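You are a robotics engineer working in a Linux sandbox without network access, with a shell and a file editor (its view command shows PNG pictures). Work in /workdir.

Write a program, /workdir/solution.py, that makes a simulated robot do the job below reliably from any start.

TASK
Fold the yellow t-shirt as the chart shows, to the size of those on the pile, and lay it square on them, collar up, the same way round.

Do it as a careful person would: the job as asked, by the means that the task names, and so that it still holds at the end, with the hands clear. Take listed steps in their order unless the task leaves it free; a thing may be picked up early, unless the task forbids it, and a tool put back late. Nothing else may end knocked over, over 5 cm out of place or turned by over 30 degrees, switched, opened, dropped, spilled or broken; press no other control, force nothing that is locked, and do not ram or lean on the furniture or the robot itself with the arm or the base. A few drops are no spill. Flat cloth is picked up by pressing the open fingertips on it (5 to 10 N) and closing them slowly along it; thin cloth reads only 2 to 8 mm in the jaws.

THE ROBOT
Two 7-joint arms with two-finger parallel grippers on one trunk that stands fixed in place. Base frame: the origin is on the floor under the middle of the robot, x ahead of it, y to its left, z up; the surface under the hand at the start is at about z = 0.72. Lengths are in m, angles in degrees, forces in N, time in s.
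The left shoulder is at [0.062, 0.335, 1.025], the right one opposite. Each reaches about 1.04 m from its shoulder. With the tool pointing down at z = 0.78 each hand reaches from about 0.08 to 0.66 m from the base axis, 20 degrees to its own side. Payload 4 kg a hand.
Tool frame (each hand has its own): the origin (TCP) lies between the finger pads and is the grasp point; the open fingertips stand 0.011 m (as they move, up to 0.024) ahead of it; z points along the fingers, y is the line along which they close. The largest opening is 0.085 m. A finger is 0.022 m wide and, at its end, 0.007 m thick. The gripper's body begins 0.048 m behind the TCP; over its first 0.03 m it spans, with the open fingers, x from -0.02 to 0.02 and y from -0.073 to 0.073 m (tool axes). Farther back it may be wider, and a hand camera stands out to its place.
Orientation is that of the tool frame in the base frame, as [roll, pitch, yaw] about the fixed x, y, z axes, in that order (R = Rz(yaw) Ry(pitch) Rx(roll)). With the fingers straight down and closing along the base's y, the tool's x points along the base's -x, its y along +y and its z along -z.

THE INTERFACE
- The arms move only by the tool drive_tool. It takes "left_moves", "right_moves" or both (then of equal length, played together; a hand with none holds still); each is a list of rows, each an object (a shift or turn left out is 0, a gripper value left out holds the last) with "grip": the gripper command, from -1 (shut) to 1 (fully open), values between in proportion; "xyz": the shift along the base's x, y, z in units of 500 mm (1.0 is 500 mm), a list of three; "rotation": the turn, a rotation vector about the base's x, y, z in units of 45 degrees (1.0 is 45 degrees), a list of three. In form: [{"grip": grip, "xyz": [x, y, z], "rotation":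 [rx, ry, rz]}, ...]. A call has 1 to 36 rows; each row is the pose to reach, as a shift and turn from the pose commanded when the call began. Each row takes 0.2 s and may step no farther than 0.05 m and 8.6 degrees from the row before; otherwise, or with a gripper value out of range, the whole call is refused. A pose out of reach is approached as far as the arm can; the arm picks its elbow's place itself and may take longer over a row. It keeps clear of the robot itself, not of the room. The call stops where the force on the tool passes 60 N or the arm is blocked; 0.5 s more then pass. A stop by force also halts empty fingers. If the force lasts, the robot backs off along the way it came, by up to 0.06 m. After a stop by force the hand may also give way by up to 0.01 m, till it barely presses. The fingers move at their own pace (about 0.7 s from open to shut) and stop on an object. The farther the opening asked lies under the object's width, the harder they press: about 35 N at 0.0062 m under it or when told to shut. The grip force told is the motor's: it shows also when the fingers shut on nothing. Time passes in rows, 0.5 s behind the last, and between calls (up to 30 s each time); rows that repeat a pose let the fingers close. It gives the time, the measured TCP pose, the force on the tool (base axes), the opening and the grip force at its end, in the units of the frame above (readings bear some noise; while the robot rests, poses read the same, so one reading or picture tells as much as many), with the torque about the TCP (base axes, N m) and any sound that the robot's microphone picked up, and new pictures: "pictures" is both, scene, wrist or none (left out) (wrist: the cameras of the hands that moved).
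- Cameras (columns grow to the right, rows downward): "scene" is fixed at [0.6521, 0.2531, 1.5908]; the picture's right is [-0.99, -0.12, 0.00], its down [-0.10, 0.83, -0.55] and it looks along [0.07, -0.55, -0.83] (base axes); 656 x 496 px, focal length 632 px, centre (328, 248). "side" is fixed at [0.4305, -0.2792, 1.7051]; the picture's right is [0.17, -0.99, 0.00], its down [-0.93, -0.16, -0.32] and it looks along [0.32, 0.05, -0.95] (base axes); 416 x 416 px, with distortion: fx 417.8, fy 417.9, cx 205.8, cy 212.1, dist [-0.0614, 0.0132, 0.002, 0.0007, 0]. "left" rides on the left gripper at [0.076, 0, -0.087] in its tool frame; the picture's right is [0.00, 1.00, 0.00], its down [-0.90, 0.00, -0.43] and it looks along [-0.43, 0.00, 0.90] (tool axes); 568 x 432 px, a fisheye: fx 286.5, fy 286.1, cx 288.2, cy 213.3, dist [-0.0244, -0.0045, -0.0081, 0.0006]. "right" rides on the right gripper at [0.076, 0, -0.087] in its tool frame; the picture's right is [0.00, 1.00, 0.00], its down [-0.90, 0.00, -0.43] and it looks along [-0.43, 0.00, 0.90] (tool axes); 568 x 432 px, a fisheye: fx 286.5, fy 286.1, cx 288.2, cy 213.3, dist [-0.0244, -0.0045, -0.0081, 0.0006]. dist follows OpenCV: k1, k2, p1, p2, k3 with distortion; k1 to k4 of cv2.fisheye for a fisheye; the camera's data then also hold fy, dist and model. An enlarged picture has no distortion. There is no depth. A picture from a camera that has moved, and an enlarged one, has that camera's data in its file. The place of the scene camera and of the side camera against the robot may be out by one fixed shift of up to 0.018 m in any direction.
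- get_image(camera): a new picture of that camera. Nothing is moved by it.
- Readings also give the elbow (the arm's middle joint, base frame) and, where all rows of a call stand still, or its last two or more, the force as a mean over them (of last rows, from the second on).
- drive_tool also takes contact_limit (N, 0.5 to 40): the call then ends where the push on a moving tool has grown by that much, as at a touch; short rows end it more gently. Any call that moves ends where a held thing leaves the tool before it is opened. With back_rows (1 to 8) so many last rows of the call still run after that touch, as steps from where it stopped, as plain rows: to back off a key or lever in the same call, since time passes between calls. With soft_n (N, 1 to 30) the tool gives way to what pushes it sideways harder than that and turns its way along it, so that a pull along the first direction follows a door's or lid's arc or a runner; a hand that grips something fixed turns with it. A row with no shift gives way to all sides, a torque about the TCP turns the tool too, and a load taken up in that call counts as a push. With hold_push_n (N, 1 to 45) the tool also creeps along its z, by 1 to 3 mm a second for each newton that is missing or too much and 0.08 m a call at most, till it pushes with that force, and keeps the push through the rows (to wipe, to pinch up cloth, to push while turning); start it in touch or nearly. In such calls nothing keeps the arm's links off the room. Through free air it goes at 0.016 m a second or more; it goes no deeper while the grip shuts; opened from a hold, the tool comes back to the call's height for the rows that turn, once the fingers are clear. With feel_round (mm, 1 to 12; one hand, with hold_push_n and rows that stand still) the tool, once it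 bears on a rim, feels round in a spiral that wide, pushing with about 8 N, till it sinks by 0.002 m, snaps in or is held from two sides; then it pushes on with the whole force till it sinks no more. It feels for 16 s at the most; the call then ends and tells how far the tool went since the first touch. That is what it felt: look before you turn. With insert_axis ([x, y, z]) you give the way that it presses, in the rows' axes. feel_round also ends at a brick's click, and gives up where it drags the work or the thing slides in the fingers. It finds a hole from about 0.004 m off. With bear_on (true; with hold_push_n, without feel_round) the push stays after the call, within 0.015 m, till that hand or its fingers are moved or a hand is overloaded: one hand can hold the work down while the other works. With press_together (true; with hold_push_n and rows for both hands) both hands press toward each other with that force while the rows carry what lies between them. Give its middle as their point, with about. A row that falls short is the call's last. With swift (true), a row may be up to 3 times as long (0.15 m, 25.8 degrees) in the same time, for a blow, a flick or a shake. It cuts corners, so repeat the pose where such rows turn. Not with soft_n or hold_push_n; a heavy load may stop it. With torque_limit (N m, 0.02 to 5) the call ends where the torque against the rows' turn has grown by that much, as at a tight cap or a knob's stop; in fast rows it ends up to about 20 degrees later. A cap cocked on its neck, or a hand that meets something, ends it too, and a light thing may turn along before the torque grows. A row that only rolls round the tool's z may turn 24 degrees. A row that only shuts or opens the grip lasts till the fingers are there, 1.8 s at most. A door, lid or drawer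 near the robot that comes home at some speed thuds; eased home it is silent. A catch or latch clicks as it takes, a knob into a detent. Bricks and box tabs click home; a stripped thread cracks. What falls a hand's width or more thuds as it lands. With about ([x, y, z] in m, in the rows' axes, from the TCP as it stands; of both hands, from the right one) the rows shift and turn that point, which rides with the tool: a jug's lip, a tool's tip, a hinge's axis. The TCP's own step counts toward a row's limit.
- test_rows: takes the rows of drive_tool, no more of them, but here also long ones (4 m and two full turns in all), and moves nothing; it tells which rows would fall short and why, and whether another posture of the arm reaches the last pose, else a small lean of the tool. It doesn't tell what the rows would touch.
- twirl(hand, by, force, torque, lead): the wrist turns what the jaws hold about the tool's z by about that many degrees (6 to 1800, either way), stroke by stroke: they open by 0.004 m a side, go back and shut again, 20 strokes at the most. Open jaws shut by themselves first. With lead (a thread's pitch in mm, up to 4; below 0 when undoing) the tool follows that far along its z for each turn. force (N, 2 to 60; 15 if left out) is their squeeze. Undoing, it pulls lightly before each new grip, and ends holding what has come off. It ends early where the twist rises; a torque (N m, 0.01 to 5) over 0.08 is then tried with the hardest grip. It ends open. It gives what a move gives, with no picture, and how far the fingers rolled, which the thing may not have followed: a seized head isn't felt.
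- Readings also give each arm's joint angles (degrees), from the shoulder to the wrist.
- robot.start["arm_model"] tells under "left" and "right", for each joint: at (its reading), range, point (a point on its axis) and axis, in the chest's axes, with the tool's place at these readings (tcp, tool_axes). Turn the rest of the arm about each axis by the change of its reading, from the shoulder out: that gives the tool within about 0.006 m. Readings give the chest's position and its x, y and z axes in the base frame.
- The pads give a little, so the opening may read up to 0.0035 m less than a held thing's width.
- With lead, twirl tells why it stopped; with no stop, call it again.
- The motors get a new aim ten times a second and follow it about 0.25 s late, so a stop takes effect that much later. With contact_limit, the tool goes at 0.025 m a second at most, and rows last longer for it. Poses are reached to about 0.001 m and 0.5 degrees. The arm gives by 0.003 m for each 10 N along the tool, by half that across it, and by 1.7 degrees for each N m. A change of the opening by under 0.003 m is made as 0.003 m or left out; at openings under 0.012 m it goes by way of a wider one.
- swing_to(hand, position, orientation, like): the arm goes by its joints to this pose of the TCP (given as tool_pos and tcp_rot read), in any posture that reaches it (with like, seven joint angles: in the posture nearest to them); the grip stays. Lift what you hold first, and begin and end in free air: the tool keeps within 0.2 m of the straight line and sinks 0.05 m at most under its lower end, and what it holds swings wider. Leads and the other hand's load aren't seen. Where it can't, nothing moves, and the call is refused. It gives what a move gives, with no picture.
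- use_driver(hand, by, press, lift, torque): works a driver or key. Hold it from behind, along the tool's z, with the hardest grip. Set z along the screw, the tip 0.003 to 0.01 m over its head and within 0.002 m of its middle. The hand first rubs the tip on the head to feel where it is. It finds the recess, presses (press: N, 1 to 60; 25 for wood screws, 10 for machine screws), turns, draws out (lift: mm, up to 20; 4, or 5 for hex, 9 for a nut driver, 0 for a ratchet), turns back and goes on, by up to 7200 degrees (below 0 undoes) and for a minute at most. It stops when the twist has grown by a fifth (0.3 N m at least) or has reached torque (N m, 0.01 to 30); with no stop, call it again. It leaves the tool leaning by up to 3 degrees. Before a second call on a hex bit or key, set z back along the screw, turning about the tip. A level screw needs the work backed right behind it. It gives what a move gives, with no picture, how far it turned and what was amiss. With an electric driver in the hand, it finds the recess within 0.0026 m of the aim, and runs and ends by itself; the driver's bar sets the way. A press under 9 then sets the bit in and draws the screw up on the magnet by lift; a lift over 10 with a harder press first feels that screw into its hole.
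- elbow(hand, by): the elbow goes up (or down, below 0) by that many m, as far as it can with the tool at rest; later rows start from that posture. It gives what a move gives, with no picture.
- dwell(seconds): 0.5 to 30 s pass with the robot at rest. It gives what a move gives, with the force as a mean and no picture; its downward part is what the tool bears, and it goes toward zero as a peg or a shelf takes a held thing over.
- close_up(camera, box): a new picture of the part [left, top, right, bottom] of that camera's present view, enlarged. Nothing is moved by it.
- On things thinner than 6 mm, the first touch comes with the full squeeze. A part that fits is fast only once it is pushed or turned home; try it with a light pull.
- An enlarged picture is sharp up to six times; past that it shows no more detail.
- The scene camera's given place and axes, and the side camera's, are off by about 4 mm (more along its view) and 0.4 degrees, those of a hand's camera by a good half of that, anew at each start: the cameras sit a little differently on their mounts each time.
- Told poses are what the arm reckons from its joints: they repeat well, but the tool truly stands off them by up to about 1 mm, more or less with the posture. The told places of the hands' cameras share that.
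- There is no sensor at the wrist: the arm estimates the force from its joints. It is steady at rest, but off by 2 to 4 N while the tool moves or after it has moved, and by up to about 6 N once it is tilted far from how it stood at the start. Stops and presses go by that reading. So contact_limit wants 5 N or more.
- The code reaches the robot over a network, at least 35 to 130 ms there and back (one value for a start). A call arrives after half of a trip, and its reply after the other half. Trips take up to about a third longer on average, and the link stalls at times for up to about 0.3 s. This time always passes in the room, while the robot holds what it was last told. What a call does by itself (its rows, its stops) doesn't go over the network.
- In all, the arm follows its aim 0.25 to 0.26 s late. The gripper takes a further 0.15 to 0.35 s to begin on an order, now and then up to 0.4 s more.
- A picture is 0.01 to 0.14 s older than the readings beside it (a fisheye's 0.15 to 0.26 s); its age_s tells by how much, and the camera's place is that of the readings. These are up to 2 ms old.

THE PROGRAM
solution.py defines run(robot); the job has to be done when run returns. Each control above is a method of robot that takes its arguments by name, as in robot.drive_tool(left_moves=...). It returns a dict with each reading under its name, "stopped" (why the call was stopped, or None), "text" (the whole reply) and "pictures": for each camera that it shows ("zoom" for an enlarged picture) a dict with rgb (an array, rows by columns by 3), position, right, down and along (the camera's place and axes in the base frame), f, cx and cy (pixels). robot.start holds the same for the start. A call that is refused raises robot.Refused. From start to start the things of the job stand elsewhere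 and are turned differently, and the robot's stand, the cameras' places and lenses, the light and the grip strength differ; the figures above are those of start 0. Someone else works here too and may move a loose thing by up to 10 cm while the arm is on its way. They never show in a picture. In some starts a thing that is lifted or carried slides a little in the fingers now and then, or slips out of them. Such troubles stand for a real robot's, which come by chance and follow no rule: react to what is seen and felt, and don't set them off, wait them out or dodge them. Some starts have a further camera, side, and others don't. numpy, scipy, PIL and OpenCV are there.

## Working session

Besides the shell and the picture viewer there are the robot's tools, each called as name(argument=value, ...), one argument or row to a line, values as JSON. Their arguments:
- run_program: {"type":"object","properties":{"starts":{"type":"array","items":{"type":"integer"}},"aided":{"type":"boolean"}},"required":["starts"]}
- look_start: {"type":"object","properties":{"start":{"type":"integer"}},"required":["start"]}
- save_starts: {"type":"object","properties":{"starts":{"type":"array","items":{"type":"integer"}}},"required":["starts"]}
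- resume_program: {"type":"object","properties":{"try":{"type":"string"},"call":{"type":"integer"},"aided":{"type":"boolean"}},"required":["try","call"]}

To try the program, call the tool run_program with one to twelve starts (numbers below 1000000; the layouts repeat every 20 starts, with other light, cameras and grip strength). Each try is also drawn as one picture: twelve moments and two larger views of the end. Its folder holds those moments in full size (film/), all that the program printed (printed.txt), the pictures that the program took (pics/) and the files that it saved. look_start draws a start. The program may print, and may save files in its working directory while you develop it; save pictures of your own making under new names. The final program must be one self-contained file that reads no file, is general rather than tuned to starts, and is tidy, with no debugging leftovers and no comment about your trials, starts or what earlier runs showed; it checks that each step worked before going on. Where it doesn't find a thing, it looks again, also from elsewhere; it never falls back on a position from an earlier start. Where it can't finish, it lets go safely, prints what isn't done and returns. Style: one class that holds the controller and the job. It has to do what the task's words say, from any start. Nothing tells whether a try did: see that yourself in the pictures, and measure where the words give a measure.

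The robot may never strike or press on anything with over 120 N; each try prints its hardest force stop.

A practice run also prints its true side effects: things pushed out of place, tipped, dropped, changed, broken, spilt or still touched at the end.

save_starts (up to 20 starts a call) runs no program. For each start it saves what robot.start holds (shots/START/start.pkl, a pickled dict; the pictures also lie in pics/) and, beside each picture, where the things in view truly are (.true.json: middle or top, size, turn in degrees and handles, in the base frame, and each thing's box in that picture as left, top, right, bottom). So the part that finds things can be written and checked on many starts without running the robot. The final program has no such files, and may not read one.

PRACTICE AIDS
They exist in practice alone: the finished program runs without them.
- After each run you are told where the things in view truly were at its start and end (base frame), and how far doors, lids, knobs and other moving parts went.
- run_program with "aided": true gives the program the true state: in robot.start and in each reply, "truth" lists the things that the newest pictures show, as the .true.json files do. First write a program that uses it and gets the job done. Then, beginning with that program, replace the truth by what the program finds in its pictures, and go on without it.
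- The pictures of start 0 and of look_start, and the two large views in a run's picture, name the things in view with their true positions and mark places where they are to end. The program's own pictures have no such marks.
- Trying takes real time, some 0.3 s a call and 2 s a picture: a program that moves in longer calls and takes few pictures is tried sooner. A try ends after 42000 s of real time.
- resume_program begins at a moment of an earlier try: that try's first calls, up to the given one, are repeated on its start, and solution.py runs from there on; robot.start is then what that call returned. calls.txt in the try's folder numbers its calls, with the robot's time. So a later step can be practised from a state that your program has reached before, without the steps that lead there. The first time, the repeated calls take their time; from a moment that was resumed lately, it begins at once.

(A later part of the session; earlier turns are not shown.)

View /tmp/a.png

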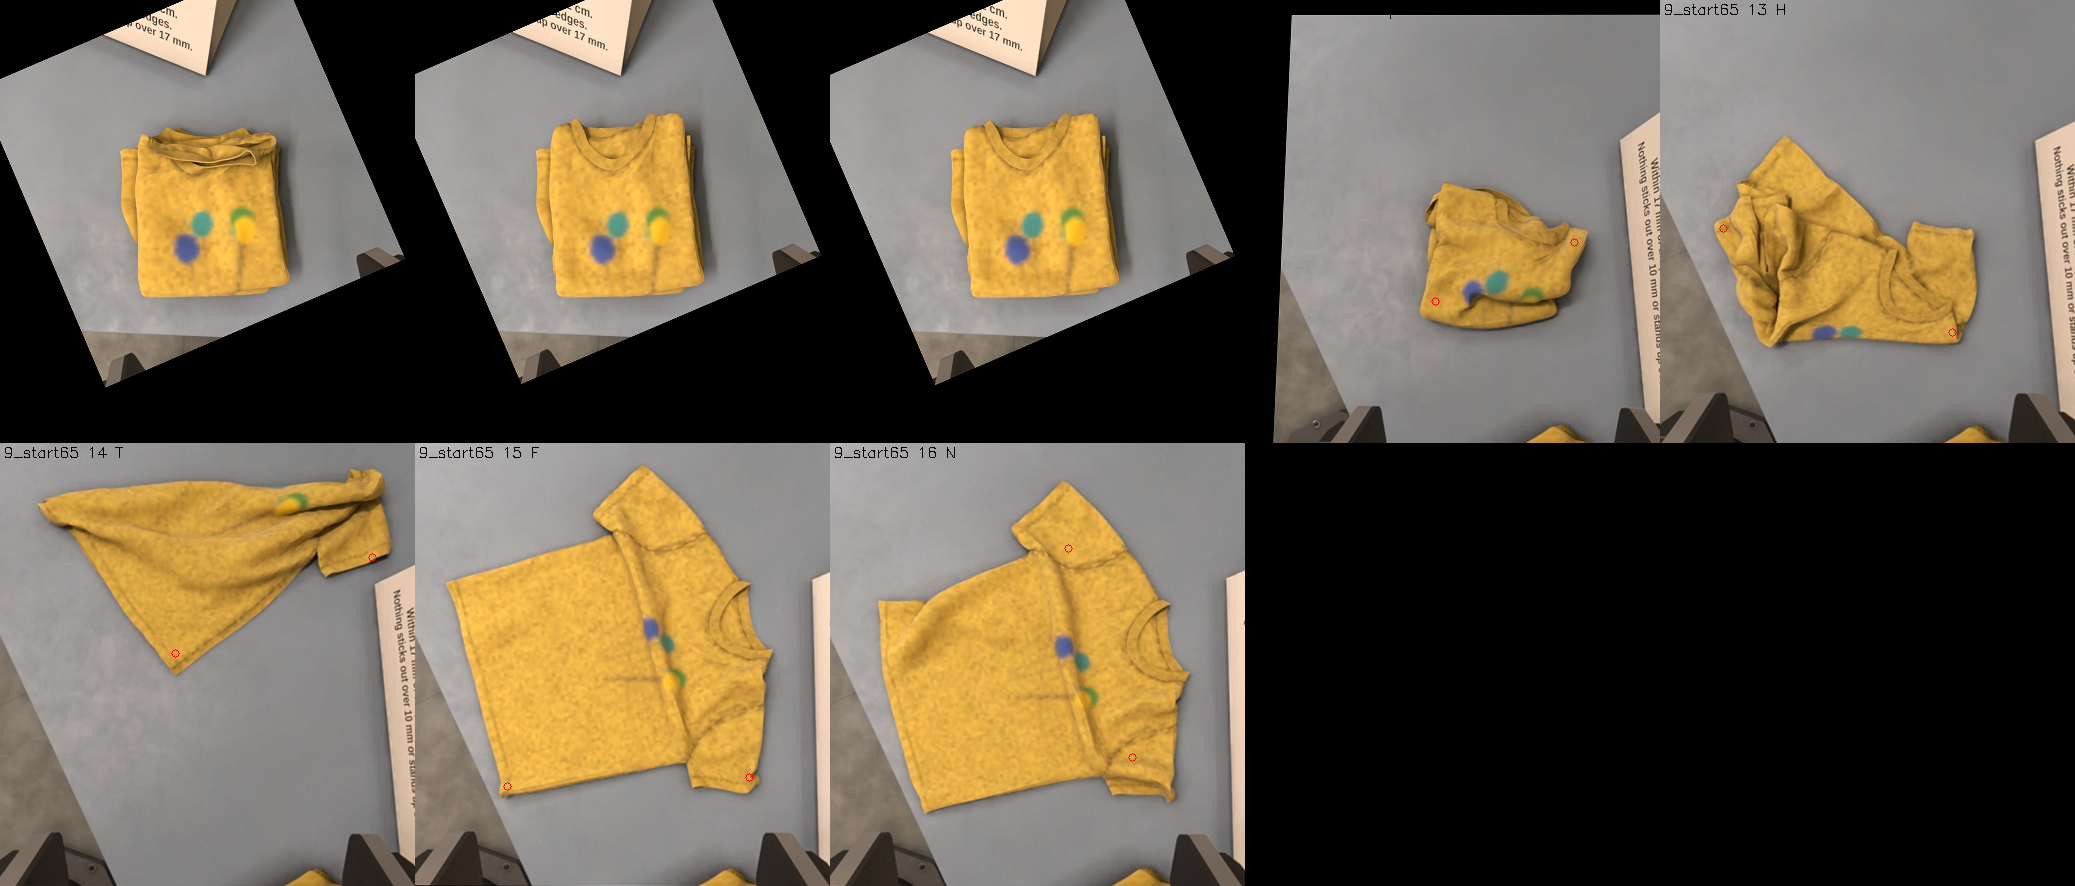

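```bash
cd /workdir; cp -r src old/src19; ls src dev old; wc -l src/*; cat src/00_head.py
```

```text
dev:
base.py
cam.py
dataset.py
devlog.py
dry.py
e1.py
e10.py
e11.py
e12.py
e13.py
e14.py
e2.py
e3.py
e4.py
e5.py
e6.py
e7.py
e8.py
e9.py
ed.py
edgekin.py
ends.py
ends2.py
ends3.py
hemhand.py
hemloop.py
inhand.py
kin.py
lib.py
maps.py
mk.sh
mont.py
multi.py
policy.py
seq.py
seq2.py
shift.py
short.py
stacks.py
stackview.py
stage.py
stereo.py
stub.py
t_survey.py

old:
src13
src14a
src14b
src15
src16
src17
src18
src19
src_011

src:
00_head.py
10_vision.py
20_motion.py
30_survey.py
40_spread.py
50_fold.py
60_job.py
  238 src/00_head.py
  291 src/10_vision.py
  130 src/20_motion.py
   75 src/30_survey.py
  283 src/40_spread.py
  320 src/50_fold.py
   23 src/60_job.py
 1360 total
"""Spread a crumpled t-shirt, fold it as the chart shows and lay it on the pile."""
import itertools
import math
from collections import namedtuple

import cv2
import numpy as np
from scipy import ndimage, optimize
from scipy.spatial.transform import Rotation

TABLE_Z = 0.72
HANDS = ("left", "right")
SIDE = {"left": 1, "right": -1}
OTHER = {"left": "right", "right": "left"}
SHOULDER = {"left": np.array([0.06, 0.33, 1.025]), "right": np.array([0.06, -0.33, 1.025])}
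UPPER_ARM, FOREARM, WRIST_TO_TIP = 0.4208, 0.3143, 0.3333
CAMERA_ON_TOOL = np.array([0.076, 0.0, -0.087])
CAMERA_TILT = 25.4
WIDE = 0.085
PRESS = 0.0007
UP = np.array([0.0, 0.0, 1.0])

PILE_SIZE = (0.229, 0.189)
PILE_HEIGHT = 0.041
# The left half of a folded shirt's outline, as (toward the collar, to the left) from its middle.
FOLDED = np.array([(-0.112, 0), (-0.108, 0.083), (0.092, 0.093), (0.101, 0.065), (0.114, 0.048), (0.102, 0)])
SHIRT_LENGTH = 0.447
SHIRT_HALF = 0.155
SLEEVE_TIP = (0.338, 0.26)
# A sleeve that ends nearer to the middle than this is tucked under, and needs a narrower crease to stay within the fold.
SHORT_SLEEVE = 0.178
HEAP_AREA = 0.04
HANG_HEIGHT = 0.48
CREASE = 0.092
# How far from the middle the hands aim each side's crease, at the hem and at the sleeve; and the hem's from the collar.
SIDE_CREASES = {-1: (0.091, 0.100), 1: (0.084, 0.091)}
HEM_CREASE = 0.2485
CLAMP_INSET = 0.033
TAUTEN = 0.004
# How far the packet veers, in degrees, as it is drawn onto the pile.
VEER = -3.5
MOST_LAYS = 14
MOST_FOLDINGS = 4
# The left half of the flat shirt's body, as (from the hem, from the middle): hem, armpit, shoulder, collar.
BODY = np.array([(0, 0), (0, SHIRT_HALF), (0.262, SHIRT_HALF), (0.398, 0.13), (0.432, 0.055), (SHIRT_LENGTH, 0.045), (0.436, 0)])
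SHIRT = np.vstack([BODY[:3], [(0.25, 0.22), SLEEVE_TIP], BODY[3:]])
PRINT_AT = (0.305, 0.02)

# A hand's pose: the point between its fingertips; the heading of its camera when it stands upright; its slant
# (where the fingers point, as a level vector in degrees); its opening; the longest step of a row on the way there.
Pose = namedtuple("Pose", "tip facing slant width step", defaults=(0.045,))
SLANTS = np.array([(x, y) for x in range(-99, 100, 3) for y in range(-99, 100, 3) if x * x + y * y <= 100 ** 2], float)

# The table seen from straight above, as masks on a grid whose cell [i, j] lies at origin + res * (i, j).
View = namedtuple("View", "origin res seen table cloth ink")
# The shirt in such a view: its mask, the places of the mask's cells, its area and the place of its print, if that shows.
Sight = namedtuple("Sight", "view mask points area ink")
# A folded shirt: the rectangle that it fills, and the places (ahead, left) of its cells in that rectangle's frame.
Box = namedtuple("Box", "frame length width points")

# The pile with the shirt on it: the sight of the whole, and the places in the pile's frame and heights over it of the shirt's cells.
Stack = namedtuple("Stack", "whole points heights")

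# A way of spreading the shirt by two corners: how far in from their tips they are pinched and how far the inner finger
# draws; how far the hands turn toward each other, and part as they let go; half their greatest distance; where in the
# lane the near end comes to lie; whether the hands lay the shirt away from the robot; and how far they first swing it out.
Style = namedtuple("Style", "inset draw toe_in splay widest near away swing")
BY_HEAP = Style(0.018, 0.020, 20, 0, 0.20, 0.05, False, 0)
BY_CORNERS = Style(0.013, 0.016, 20, 0, 0.21, 0.02, False, 0)
BY_TOP = Style(0.013, 0.016, 20, 0, 0.21, -0.10, True, 0)
BY_HEM = Style(0.016, 0.012, 0, 40, 0.17, 0.032, False, 0.144)

# Ways of letting go, as rows of (way onward, rise, opening): one strokes the cloth's edge down, one lets it drop.
STROKE = ((0.002, 0, 0.028), (0.004, 0, 0.028), (0.006, 0, 0.028), (0.02, 0.001, 0.028), (0.04, 0.004, 0.028), (0.045, 0.04, 0.028))
DROP = ((0.002, 0, 0.02), (0.004, 0, 0.02), (0.007, 0, 0.02), (0.016, 0.002, 0.036), (0.024, 0.008, 0.05), (0.028, 0.045, 0.05))
LONG_STROKE = ((0.002, 0, 0.028), (0.004, 0.002, 0.028), (0.007, 0.004, 0.028), (0.024, 0.005, 0.028), (0.042, 0.005, 0.028), (0.06, 0.005, 0.028), (0.064, 0.05, 0.028))


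class Setback(Exception):
    """A step did not work; the shirt has to be looked at afresh."""


class Miss(Setback):
    """The fingers closed without the cloth, which still lies much as it did."""


class OutOfReach(Setback):
    """No pose was found for a step, so nothing has moved."""


def first_possible(plan, choices):
    """The plan for the first of these choices that is within reach."""
    for choice in choices[:-1]:
        try:
            return plan(choice)
        except OutOfReach:
            continue
    return plan(choices[-1])


def unit(v):
    v = np.asarray(v, float)
    return v / np.linalg.norm(v)


def along(angle):
    return np.array([math.cos(math.radians(angle)), math.sin(math.radians(angle))])


def angle_of(v):
    return math.degrees(math.atan2(v[1], v[0]))


def wrap(angle):
    return (angle + 180) % 360 - 180


def left_of(v):
    return np.array([-v[1], v[0]])


def place(frame, s, t=0.0):
    """The point s ahead and t to the left in a frame (x, y, heading)."""
    ahead = along(frame[2])
    return np.asarray(frame[:2]) + np.multiply.outer(s, ahead) + np.multiply.outer(t, left_of(ahead))


def local(frame, points):
    """Points as (ahead, left) in a frame."""
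    ahead = along(frame[2])
    return (np.asarray(points) - frame[:2]) @ np.column_stack([ahead, left_of(ahead)])


def above(xy, height):
    return np.array([xy[0], xy[1], TABLE_Z + height])


def rotation_of(pose):
    slant = Rotation.from_rotvec([pose.slant[1], -pose.slant[0], 0], degrees=True)
    return slant * Rotation.from_euler("ZX", [pose.facing, 180], degrees=True)


def finger_lead(width):
    """How far the fingertips stand ahead of the TCP at this opening."""
    return float(np.interp(width, [0, 0.02, 0.04, 0.06, WIDE], [0.0239, 0.0237, 0.0225, 0.0188, 0.011]))


def tcp_of(pose):
    return pose.tip - rotation_of(pose).apply(UP) * finger_lead(pose.width)


def shifted(pose, by, **changes):
    return pose._replace(tip=pose.tip + by, **changes)


def blend(a, b, f):
    return Pose(*(start + (end - start) * f for start, end in zip(a, b)))


def height_of(pose):
    """How high the fingers' lowest corner is."""
    return pose.tip[2] - TABLE_Z - np.abs(rotation_of(pose).as_matrix()[2, :2]) @ [0.011, pose.width / 2 + 0.007]


def resting(pose, xy, height, **changes):
    """The pose with the middle of the fingers over xy and their lowest corner this high."""
    pose = pose._replace(tip=above(xy, 0), **changes)
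    return shifted(pose, UP * (height - height_of(pose)))


def bearing(hand, point):
    return angle_of(np.asarray(point)[:2] - SHOULDER[hand][:2])


def distance(hand, points):
    return np.linalg.norm(np.asarray(points)[..., :2] - SHOULDER[hand][:2], axis=-1)


def arm_axis(hand, tip, slants):
    """For each slant, points along the arm with its elbow up, the wrist's distance from the shoulder, and the points' radii."""
    tilt = np.radians(np.linalg.norm(slants, axis=-1, keepdims=True))
    fingers = np.hstack([np.radians(slants) * np.sinc(tilt / math.pi), -np.cos(tilt)])
    wrist = tip - fingers * WRIST_TO_TIP
    span = np.linalg.norm(wrist - SHOULDER[hand], axis=1, keepdims=True)
    ahead = (wrist - SHOULDER[hand]) / span
    upward = UP - ahead * ahead[:, 2:]
    cosine = np.clip((UPPER_ARM ** 2 + span ** 2 - FOREARM ** 2) / (2 * UPPER_ARM * span), -1, 1)
    elbow = SHOULDER[hand] + UPPER_ARM * (cosine * ahead + np.sqrt(1 - cosine ** 2) * upward / np.linalg.norm(upward, axis=1, keepdims=True))
    points = [SHOULDER[hand] + (elbow - SHOULDER[hand]) * f for f in (0, 0.6, 0.8)]
    points += [elbow + (wrist - elbow) * f for f in (0, 0.25, 0.5, 0.75)]
    points += [tip - fingers * back for back in (WRIST_TO_TIP, 0.26, 0.19, 0.12, 0.06)]
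    return np.stack(points, 1), span[:, 0], np.array([0.06] * 10 + [0.072, 0.04])


def strain(hand, tip, slants, other=None):
    """For each slant, how much the arm minds it at this point, beside the other hand's pose; infinite where it can't."""
    points, span, radii = arm_axis(hand, tip, slants)
    cost = np.where((span > 0.3) & (span < 0.726), 600 * np.maximum(span - 0.69, 0) + 300 * np.maximum(0.38 - span, 0), np.inf)
    if other:
        apart = np.linalg.norm(points[:, :, None] - arm_axis(OTHER[hand], other.tip, other.slant[None])[0][0], axis=-1)
        gap = (apart - radii - radii[:, None]).min((1, 2))
        cost += np.where(gap > 0, 800 * np.maximum(0.035 - gap, 0), np.inf)
    return cost


def reach(hand, xy, height, facing, slant, most=66, step=0.045, other=None):
    """A shut hand's pose over xy within the arm's reach, with a slant as near to this one as can be."""
    slants = SLANTS[np.linalg.norm(SLANTS, axis=1) <= most]
    cost = strain(hand, above(xy, height + 0.008), slants, other) + np.linalg.norm(slants - slant, axis=1)
    if np.isinf(cost.min()):
        raise OutOfReach(f"the {hand} hand does not reach {np.round(xy, 2)}")
    return resting(Pose(None, facing, slants[np.argmin(cost)], 0.0, step), xy, height)


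def far_first(spots):
    """The hands, beginning with the one that has to stretch more."""
    return sorted(spots, key=lambda hand: -distance(hand, spots[hand]))


def reach_together(wishes, most=66, step=0.045):
    """Poses for the hands' wishes (xy, height, facing, slant); the nearer hand makes way for the farther one."""
    poses = {}
    for hand in far_first({hand: wish[0] for hand, wish in wishes.items()}):
        poses[hand] = reach(hand, *wishes[hand], most, step, poses.get(OTHER[hand]))
    return poses


def gripper_points(pose):
    """Points on the outside of a gripper with its camera."""
    back = np.arange(0, 0.15, 0.012)
    half = np.interp(back, [0, 0.04, 0.065, 0.10, 0.15], [pose.width / 2 + 0.007, pose.width / 2 + 0.025, 0.072, 0.072, 0.045])
    thick = np.interp(back, [0.05, 0.07, 0.10, 0.12], [0.012, 0.022, 0.022, 0.045])
    points = [np.column_stack([x * thick, y * half, -back]) for x in (-1, 1) for y in (-1, -0.5, 0, 0.5, 1)]
    return pose.tip + rotation_of(pose).apply(np.vstack([*points, [(0.10, y, -0.10) for y in (-0.03, 0, 0.03)]]))


def gap_between(a, b):
    return np.linalg.norm(gripper_points(a)[:, None] - gripper_points(b), axis=-1).min()
```

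```bash
cd /workdir; cat src/50_fold.py src/60_job.py
```

```text
    # ---- folding ----

    def arch(self, starts, goals, lies):
        """The hands' ways in an arch to these goals and heights, and their ways for letting go there."""
        ways = {hand: goals[hand] - starts[hand].tip[:2] for hand in goals}
        count = 2 * max(4, *(math.ceil(np.linalg.norm(way) / 0.052) for way in ways.values()))
        last = reach_together({hand: (goals[hand], lies[hand], start.facing, start.slant) for hand, start in starts.items()})
        pairs = [reach_together({hand: (start.tip[:2] + ways[hand] * (1 - math.cos(math.pi * f)) / 2,
                                        max(height_of(start), 0) * (1 - f) + lies[hand] * f + 0.4 * np.linalg.norm(ways[hand]) * math.sin(math.pi * f),
                                        start.facing, start.slant + (last[hand].slant - start.slant) * f)
                                 for hand, start in starts.items()}, 80) for f in np.linspace(0, 1, count + 1)[1:]]
        releases = {}
        for hand in far_first(goals):
            releases[hand] = self.letting_go(hand, pairs[-1][hand], unit(ways[hand]), DROP, releases.get(OTHER[hand], [None])[-1])
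        return {hand: [self.over_pile(pair[hand]) for pair in pairs] for hand in goals}, releases

    def carry_over(self, paths, releases):
        self.go(paths)
        self.check_holds(paths)
        self.go(releases)

    @staticmethod
    def loose_ends(outline, side):
        """The hem's corner and the sleeve's end, as (s, |t|), where they lie outside this side's crease."""
        outside = outline[side * outline[:, 1] > CREASE + 0.024]
        ends = []
        if (outside[:, 0] < 0.12).any():
            s = outside[:, 0].min() + 0.018
            ends.append((s, outermost(outline, s + 0.01, side)))
        sleeve = outside[outside[:, 0] > 0.23]
        if len(sleeve):
            cuff = sleeve[side * sleeve[:, 1] > (side * sleeve[:, 1]).max() - 0.02, 0]
            s = max(cuff.max() - 0.016, cuff.mean())
            ends.append((s, outermost(outline, s, side)))
        return ends

    def plan_side(self, frame, side, lie, ends, bite):
        """The pinches and ways, with the least slant of the hands, that lay these loose ends over onto the back."""
        plans = []
        for hands in (HANDS, HANDS[::-1]):
            wishes, goals, lies = {}, {}, {}
            for hand, (s, t) in zip(hands, ends):
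                at_hem = s < 0.2
                wishes[hand] = place(frame, s, side * (t - bite)), frame[2] + side * 90, frame[2], 20 if at_hem else 10
                crease = SIDE_CREASES[side][0] if at_hem else SIDE_CREASES[side][1] - np.clip(0.6 * (SHORT_SLEEVE - t), 0, 0.01)
                goals[hand] = place(frame, s, side * (2 * crease - t + min(bite, t - crease - 0.01)))
                lies[hand] = 0.008 if at_hem else lie
            try:
                grips = self.straddles(wishes, turns=32)
                ways = self.arch({hand: grip[1] for hand, grip in grips.items()}, goals, lies)
            except OutOfReach:
                continue
            if len(ends) == 1 or np.linalg.norm(grips[hands[0]][0].slant) < 57:
                plans.append((sum(np.linalg.norm(way[i].slant) ** 2 for way in ways[0].values() for i in (0, -1)), grips, ways))
        if not plans:
            raise OutOfReach("the hands do not reach a side of the shirt")
        return min(plans, key=lambda plan: plan[0])[1:]

    def fold_side(self, frame, shirt, side, lie):
        """Take one side by its sleeve and its hem, and lay it over onto the back."""
        misses = 0
        for _ in range(6):
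            ends = self.loose_ends(local(frame, shirt.points), side)
            if not ends:
                return shirt
            shares = [ends[-1:]] if misses else [ends, ends[-1:]]
            choices = [(share, bite + 0.005 * misses) for share in shares for bite in (0.022, 0.03)]
            grips, ways = first_possible(lambda choice: self.plan_side(frame, side, lie, *choice), choices)
            try:
                self.pinch(grips)
                self.carry_over(*ways)
            except Miss:
                misses += 1
            except Setback:
                self.let_go()
            shirt = self.see_shirt(thick=0.007)
        raise Setback("a side would not stay folded")

    def fold_sides(self, frame, shirt):
        """Fold both sides in; gives the strip's box."""
        shirt = self.fold_side(frame, shirt, -1, 0.012)
        shirt = self.fold_side(fit_shirt(shirt, frame[2], (1,))[0], shirt, 1, 0.016)
        strip = fit_box(shirt.points, frame[2])
        self.check_strip(strip, shirt)
        return strip

    @staticmethod
    def check_strip(strip, shirt):
        if abs(strip.width - 0.184) > 0.022 or strip.length < 0.34 or shirt.ink is not None:
            raise Setback("the sides are not folded to the pile's width")

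    def end_grips(self, frame, outline, s, far, thick, insets=(0.019, 0.028)):
        """Pinches at this station across the folded shirt's near end, with the hands leaning apart and the far one's camera on top."""
        width = min(WIDE, s - min(end_of(outline, t, -1) for t in np.linspace(-0.08, 0.08, 9)) + 0.018)

        def grips(inset):
            spots = {hand: place(frame, s, side * (outermost(outline, s + 0.01, side) - inset)) for hand, side in SIDE.items()}
            return self.straddles({hand: (spots[hand], frame[2] + 180, frame[2] - SIDE[far] * 90, 26 if hand == far else -14) for hand in HANDS},
                                  thick=thick, width=width, turns=24)

        return first_possible(grips, insets)

    def collar_end(self, frame, top, farthest):
        """Where the middle of the strip's collar end lies, seen from a hand that holds the hem up over it."""
        expected = place(frame, top)
        hand = far_first({hand: self.aim[hand].tip for hand in HANDS})[0]
        outline = local(frame, self.shirt_in(self.picture(hand), expected, 0.008).points)
        ahead = outline[np.abs(outline[:, 1]) < 0.06, 0].max(initial=-1)
        chest = outline[np.abs(outline[:, 0] - ahead + 0.08) < 0.04, 1]
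        if abs(ahead - top) > 0.04 or abs(np.ptp(chest) - 2 * CREASE) > 0.035:
            return expected
        return place(frame, min(ahead, farthest), np.mean(np.percentile(chest, [3, 97])))

    def fold_hem(self, strip, bite, pull=0.17):
        """Draw the strip a little toward the robot by its hem, and lay the hem up to the collar."""
        frame, outline = strip.frame, strip.points
        top = outline[np.abs(outline[:, 1]) < 0.06, 0].max() - pull
        s = max(end_of(outline, t, -1) for t in (-0.065, 0.065)) + bite
        far = far_first({hand: place(frame, s, side * CREASE) for hand, side in SIDE.items()})[0]
        grips = self.end_grips(frame, outline, s, far, 0.004)

        def drawn(share):
            back = share * pull * along(frame[2])
            poses = reach_together({hand: (shut.tip[:2] - back, 0.02, shut.facing, shut.slant) for hand, (_, shut) in grips.items()}, step=0.025)
            return {hand: self.over_pile(pose) for hand, pose in poses.items()}

        def ways(collar):
            left, right = (starts[hand].tip[:2] for hand in HANDS)
            length = collar - (left + right) / 2
            goals = {hand: place((*collar, angle_of(length)), np.linalg.norm(length) - 2 * HEM_CREASE, side * np.linalg.norm(left - right) / 2)
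                     for hand, side in SIDE.items()}
            return self.arch(starts, goals, dict.fromkeys(HANDS, 0.03))

        starts = drawn(1)
        rise = {hand: [drawn(0.3)[hand], drawn(0.6)[hand], starts[hand], *path[:len(path) // 2]] for hand, path in ways(place(frame, top))[0].items()}
        self.pinch(grips, 6)
        self.go(rise)
        seen = self.collar_end(frame, top, SHIRT_LENGTH - 0.005 - strip.length / 2 - pull)
        paths, releases = first_possible(ways, [seen, (seen + place(frame, top)) / 2, place(frame, top)])
        self.carry_over({hand: path[len(path) // 2:] for hand, path in paths.items()}, releases)

    @staticmethod
    def check_packet(packet):
        sticking_out = overhang(packet) - (0, 0, 0.018, 0)
        if abs(packet.length - 0.217) > 0.02 or abs(packet.width - 0.186) > 0.021 or sticking_out.max() > 0.015:
            raise Setback("the shirt is not folded square and to the pile's size")

    def fold(self, frame, shirt):
        """Fold the shirt that lies spread in this frame; gives the packet's box."""
        strip = self.fold_sides(frame, shirt)
        for bite in (0.03, 0.036, 0.042):
            try:
                self.fold_hem(strip, bite)
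            except Miss:
                strip = fit_box(self.see_shirt(thick=0.007).points, strip.frame[2])
                continue
            packet = fit_box(self.see_shirt(thick=0.012).points, strip.frame[2])
            self.check_packet(packet)
            return packet
        raise Setback("the hem could not be picked up")

    # ---- turning it over onto the pile ----

    def turning_place(self):
        """The frame for the packet, collar toward the robot, at which both hands best reach its near corners."""
        middles = place(self.lane, *(grid.ravel() for grid in np.meshgrid(np.arange(0.08, 0.25, 0.01), np.arange(-0.12, 0.13, 0.01))))
        cramped = np.maximum(0.18 - self.from_pile(middles), 0) + np.maximum(0.165 - local(self.edge, middles)[:, 0], 0)
        best = (np.inf,)
        for heading in range(-30, 31, 5):
            corners = [middles + place((0, 0, heading), -0.14, side * 0.09) for side in (1, -1)]
            wrists = [distance(hand, middles + place((0, 0, heading), -0.07, side * 0.24)) for hand, side in SIDE.items()]
            grippers = [self.from_pile(middles + place((0, 0, heading), -0.09, side * 0.16)) for side in (1, -1)]
            tight = np.maximum(0.06 - np.min(grippers, 0), 0) + np.maximum(0.02 - np.min([local(self.edge, c)[:, 0] for c in corners], 0), 0)
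            cost = np.max(wrists, 0) + 0.03 * (heading / 30) ** 2 + 10 * (cramped + tight)
            if cost.min() < best[0]:
                best = (cost.min(), np.append(middles[np.argmin(cost)], heading + 180))
        return best[1]

    def turn_round(self, packet):
        """Bring the packet's collar round toward the robot."""
        goal = self.turning_place()
        for _ in range(3):
            self.slide(packet.frame, goal, 0.028)
            packet = self.see_packet(goal)
            if abs(wrap(packet.frame[2] - goal[2])) < 16 and np.linalg.norm(packet.frame[:2] - goal[:2]) < 0.03:
                break
        return packet

    def see_packet(self, frame):
        packet = fit_box(self.see_shirt(frame[:2], 0.012, 0.45).points, frame[2])
        self.check_packet(packet)
        return packet

    def plan_transfer(self, packet, deeper):
        """The pinches at the packet's open end, and the ways that hang it up, draw it face up onto the pile, and let go."""
        ahead = np.append(packet.frame[:2], wrap(packet.frame[2] + 180))
        outline = -packet.points
        fold = np.mean([end_of(outline, t, 1) for t in (-0.055, 0.055)])
        far = max(HANDS, key=lambda hand: max(distance(hand, place(frame, s, SIDE[hand] * 0.07)) for frame, s in ((ahead, -0.05), (self.pile, 0.05))))
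        grips = self.end_grips(ahead, outline, fold - np.clip(packet.length - 0.068, 0.135, 0.155) + deeper, far, 0.008, (CLAMP_INSET, 0.026, 0.019))
        held = {hand: local(ahead, grips[hand][1].tip[:2]) for hand in HANDS}
        hang = {hand: fold - held[hand][0] for hand in HANDS}
        middle = np.mean([side * outermost(outline, s, side) for side in (1, -1) for s in (-0.06, 0, 0.06)])
        target = self.pile - (0, 0, VEER)
        start, end = -PILE_SIZE[0] / 2 - 0.028, -PILE_SIZE[0] / 2 - 0.013

        def pose(hand, frame, s, height, tilt, other, step):
            inward = np.clip(-SIDE[hand] * local((0, 0, ahead[2]), grips[hand][1].slant)[1], 14, 26)
            return reach(hand, place(frame, s, held[hand][1] + SIDE[hand] * TAUTEN - middle * (frame is not ahead)), height, grips[hand][1].facing + frame[2] - ahead[2],
                         place((0, 0, frame[2]), tilt, -SIDE[hand] * inward), 100, step, other)

        def both(frame, s, height, tilt=0, step=0.03):
            poses = {}
            for hand in far_first({hand: place(frame, s(hand), held[hand][1]) for hand in HANDS}):
                poses[hand] = pose(hand, frame, s(hand), height(hand), tilt, poses.get(OTHER[hand]), step)
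            return poses

        def top(hand):
            return PILE_HEIGHT + hang[hand] + 0.035

        lift = [both(ahead, lambda hand: held[hand][0] + on * hang[hand], lambda hand: up * top(hand), step=step)
                for on, up, step in ((0.08, 0.2, 0.02), (0.45, 0.62, 0.03), (0.75, 1, 0.03))]
        lift += [both(frame, lambda hand: s, top) for frame, s in (((ahead + target) / 2, -0.04), (target, start))]
        descent = [both(target, lambda hand: start, lambda hand: PILE_HEIGHT + hang[hand] + 0.005)]
        for f in np.linspace(0, 1, 11)[1:]:
            poses = dict(descent[-1])
            for hand in far_first({hand: poses[hand].tip for hand in HANDS}):
                s = start + (end + hang[hand] - start) * (f + 0.17 * math.sin(math.pi * f))
                try:
                    next_pose = pose(hand, target, s, PILE_HEIGHT + 0.016 + (hang[hand] - 0.011) * (1 - f), -10 * f, poses[OTHER[hand]], 0.03)
                except OutOfReach:
                    continue
                if self.clear_of_pile(next_pose, 0.011) and gripper_points(next_pose)[:, 2].min() > TABLE_Z + 0.015:
                    poses[hand] = next_pose
            descent.append(poses)
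        releases = {hand: first_possible(lambda share: self.letting_go(hand, descent[-1][hand], share * along(target[2] + SIDE[hand] * 6), LONG_STROKE), (1, 0.7, 0.4, 0))
                    for hand in HANDS}
        return grips, lift, descent, releases

    def turn_over(self, packet):
        """Take the packet, which lies face down with its collar toward the robot, onto the pile."""
        for deeper in (0, 0.008, 0.016):
            grips, lift, descent, releases = self.plan_transfer(packet, deeper)
            try:
                self.pinch(grips, 7, 0.0044)
            except Miss:
                packet = self.see_packet(packet.frame)
                continue
            self.go_pairs(*lift)
            self.carry_over({hand: [pair[hand] for pair in descent] for hand in HANDS}, releases)
            return
        raise Setback("the folded shirt could not be picked up")

    def see_stack(self):
        """The pile with the shirt on it, seen from several sides."""
        hand = self.nearest_hand(self.pile)
        heading = bearing(hand, self.pile)
        pictures = [self.look_from(hand, place((*self.pile[:2], heading), s, t), 0.40, heading, pitch)
                    for s, t, pitch in ((-0.06, 0.09, 0), (-0.18, 0, 8), (-0.06, -0.09, 0))]
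        pictures.append(self.see_pile())
        view = top_view(pictures[-1], self.pile[:2], 0.2, 0.002, PILE_HEIGHT + 0.01)
        whole, heights = sight_of(view, view.cloth | view.ink), relief(pictures, view) - PILE_HEIGHT
        shirt = largest(morph(whole.mask & (heights > 0.013), cv2.MORPH_OPEN, 3))
        return Stack(whole, local(self.pile, cells_of(view, shirt)), heights[shirt])

    def plan_smoothing(self, stack, t):
        """The pose of a hand that holds the shirt down near its fold, and the other's stroke along this line out over the collar."""
        hand = self.nearest_hand(self.pile)
        level = np.median(stack.heights)
        held = max(end_of(stack.points, side * WIDE / 2, -1) for side in (1, -1)) + 0.042

        def fingertips(hand, s, t, height, headings, other=None):
            headings, tilts = (grid.ravel() for grid in np.meshgrid(headings, np.arange(6, 67, 3)))
            slants = np.array([tilt * along(self.pile[2] + heading) for heading, tilt in zip(headings, tilts)])
            costs = strain(hand, above(place(self.pile, s, t), PILE_HEIGHT + height), slants, other) + (tilts + np.abs(headings)) / 3
            for i in np.argsort(costs)[:np.isfinite(costs).sum()]:
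                pose = resting(Pose(None, self.pile[2] + headings[i], slants[i], WIDE, 0.025), place(self.pile, s, t), PILE_HEIGHT + height)
                if not other or gap_between(pose, other) > 0.03:
                    return pose
            raise OutOfReach("the hands do not reach the shirt on the pile")

        stroke = [fingertips(hand, s, t, height, [0]) for s, height in ((held + 0.082, level - 0.005), (0.075, level - 0.008), (0.125, 0.016))]
        return hand, fingertips(OTHER[hand], held, 0, 0.0, np.arange(-60, 61, 5), stroke[0]), stroke

    def smooth(self, stack, t):
        """Hold the shirt down on the pile with one hand, and draw the other's open fingertips out over its collar."""
        hand, hold, stroke = self.plan_smoothing(stack, t)
        holder = OTHER[hand]
        self.approach({hand: stroke[0], holder: shifted(hold, UP * 0.005)})
        self.move({holder: [shifted(hold, UP * 0.018)]})
        self.move({holder: [shifted(hold, UP * -0.004)]}, contact_limit=6)
        self.move({holder: [shifted(self.aim[holder], UP * -0.003)]})
        self.move({hand: stroke})
        self.go({arm: [shifted(self.aim[arm], UP * 0.045, step=0.045)] for arm in HANDS})

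    def misplacement(self, stack):
        """How far the shirt's edges lie from the pile's, at the most; infinite if its print is not in its place on top."""
        if stack.whole.ink is None or len(stack.points) < 5000:
            return np.inf
        ends = [end_of(stack.points, t, end) - s for t in (-0.055, 0.055) for end, s in ((-1, -0.115), (1, 0.107))]
        sides = [outermost(stack.points, s, side) - 0.095 for s in (-0.07, 0.05) for side in (1, -1)]
        beyond = overhang(Box(self.pile, *PILE_SIZE, local(self.pile, stack.whole.points))) - 0.003
        return max(*np.abs(ends), *np.abs(sides), *beyond)

    def lies_square(self, stack):
        return self.misplacement(stack) < 0.02 and np.percentile(stack.heights, 99.5) - np.median(stack.heights) < 0.015

    def take_off(self, stack):
        """Take the shirt off the pile again, by a shoulder."""
        hand = self.nearest_hand(self.pile)
        view = stack.whole.view
        inner = cells_of(view, morph(hull_mask(view, place(self.pile, *stack.points.T)), cv2.MORPH_ERODE, 0.024 / view.res))
        self.lay_across(inner[np.argmax(local(self.pile, inner) @ (1, SIDE[hand]))], PILE_HEIGHT + np.percentile(stack.heights, 95))

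    def stack(self, packet):
        packet = self.turn_round(packet)
        self.find_pile_again()
        self.turn_over(packet)
        return self.see_stack()

    # ---- the job ----

    def work(self):
        trouble = None
        for tries_left in reversed(range(MOST_FOLDINGS)):
            try:
                self.survey()
                packet = self.fold(*self.spread(self.see_shirt(self.shirt_at, 0.01, 0.45)))
                stack = self.stack(packet)
                if self.lies_square(stack):
                    return
                trouble = "it does not lie square on the pile"
                if tries_left:
                    self.take_off(stack)
            except Setback as setback:
                trouble = setback
                self.let_go()
        print(f"Not done: the shirt is not folded neatly onto the pile, because {trouble}.")


def run(robot):
    ShirtFolder(robot).work()
```

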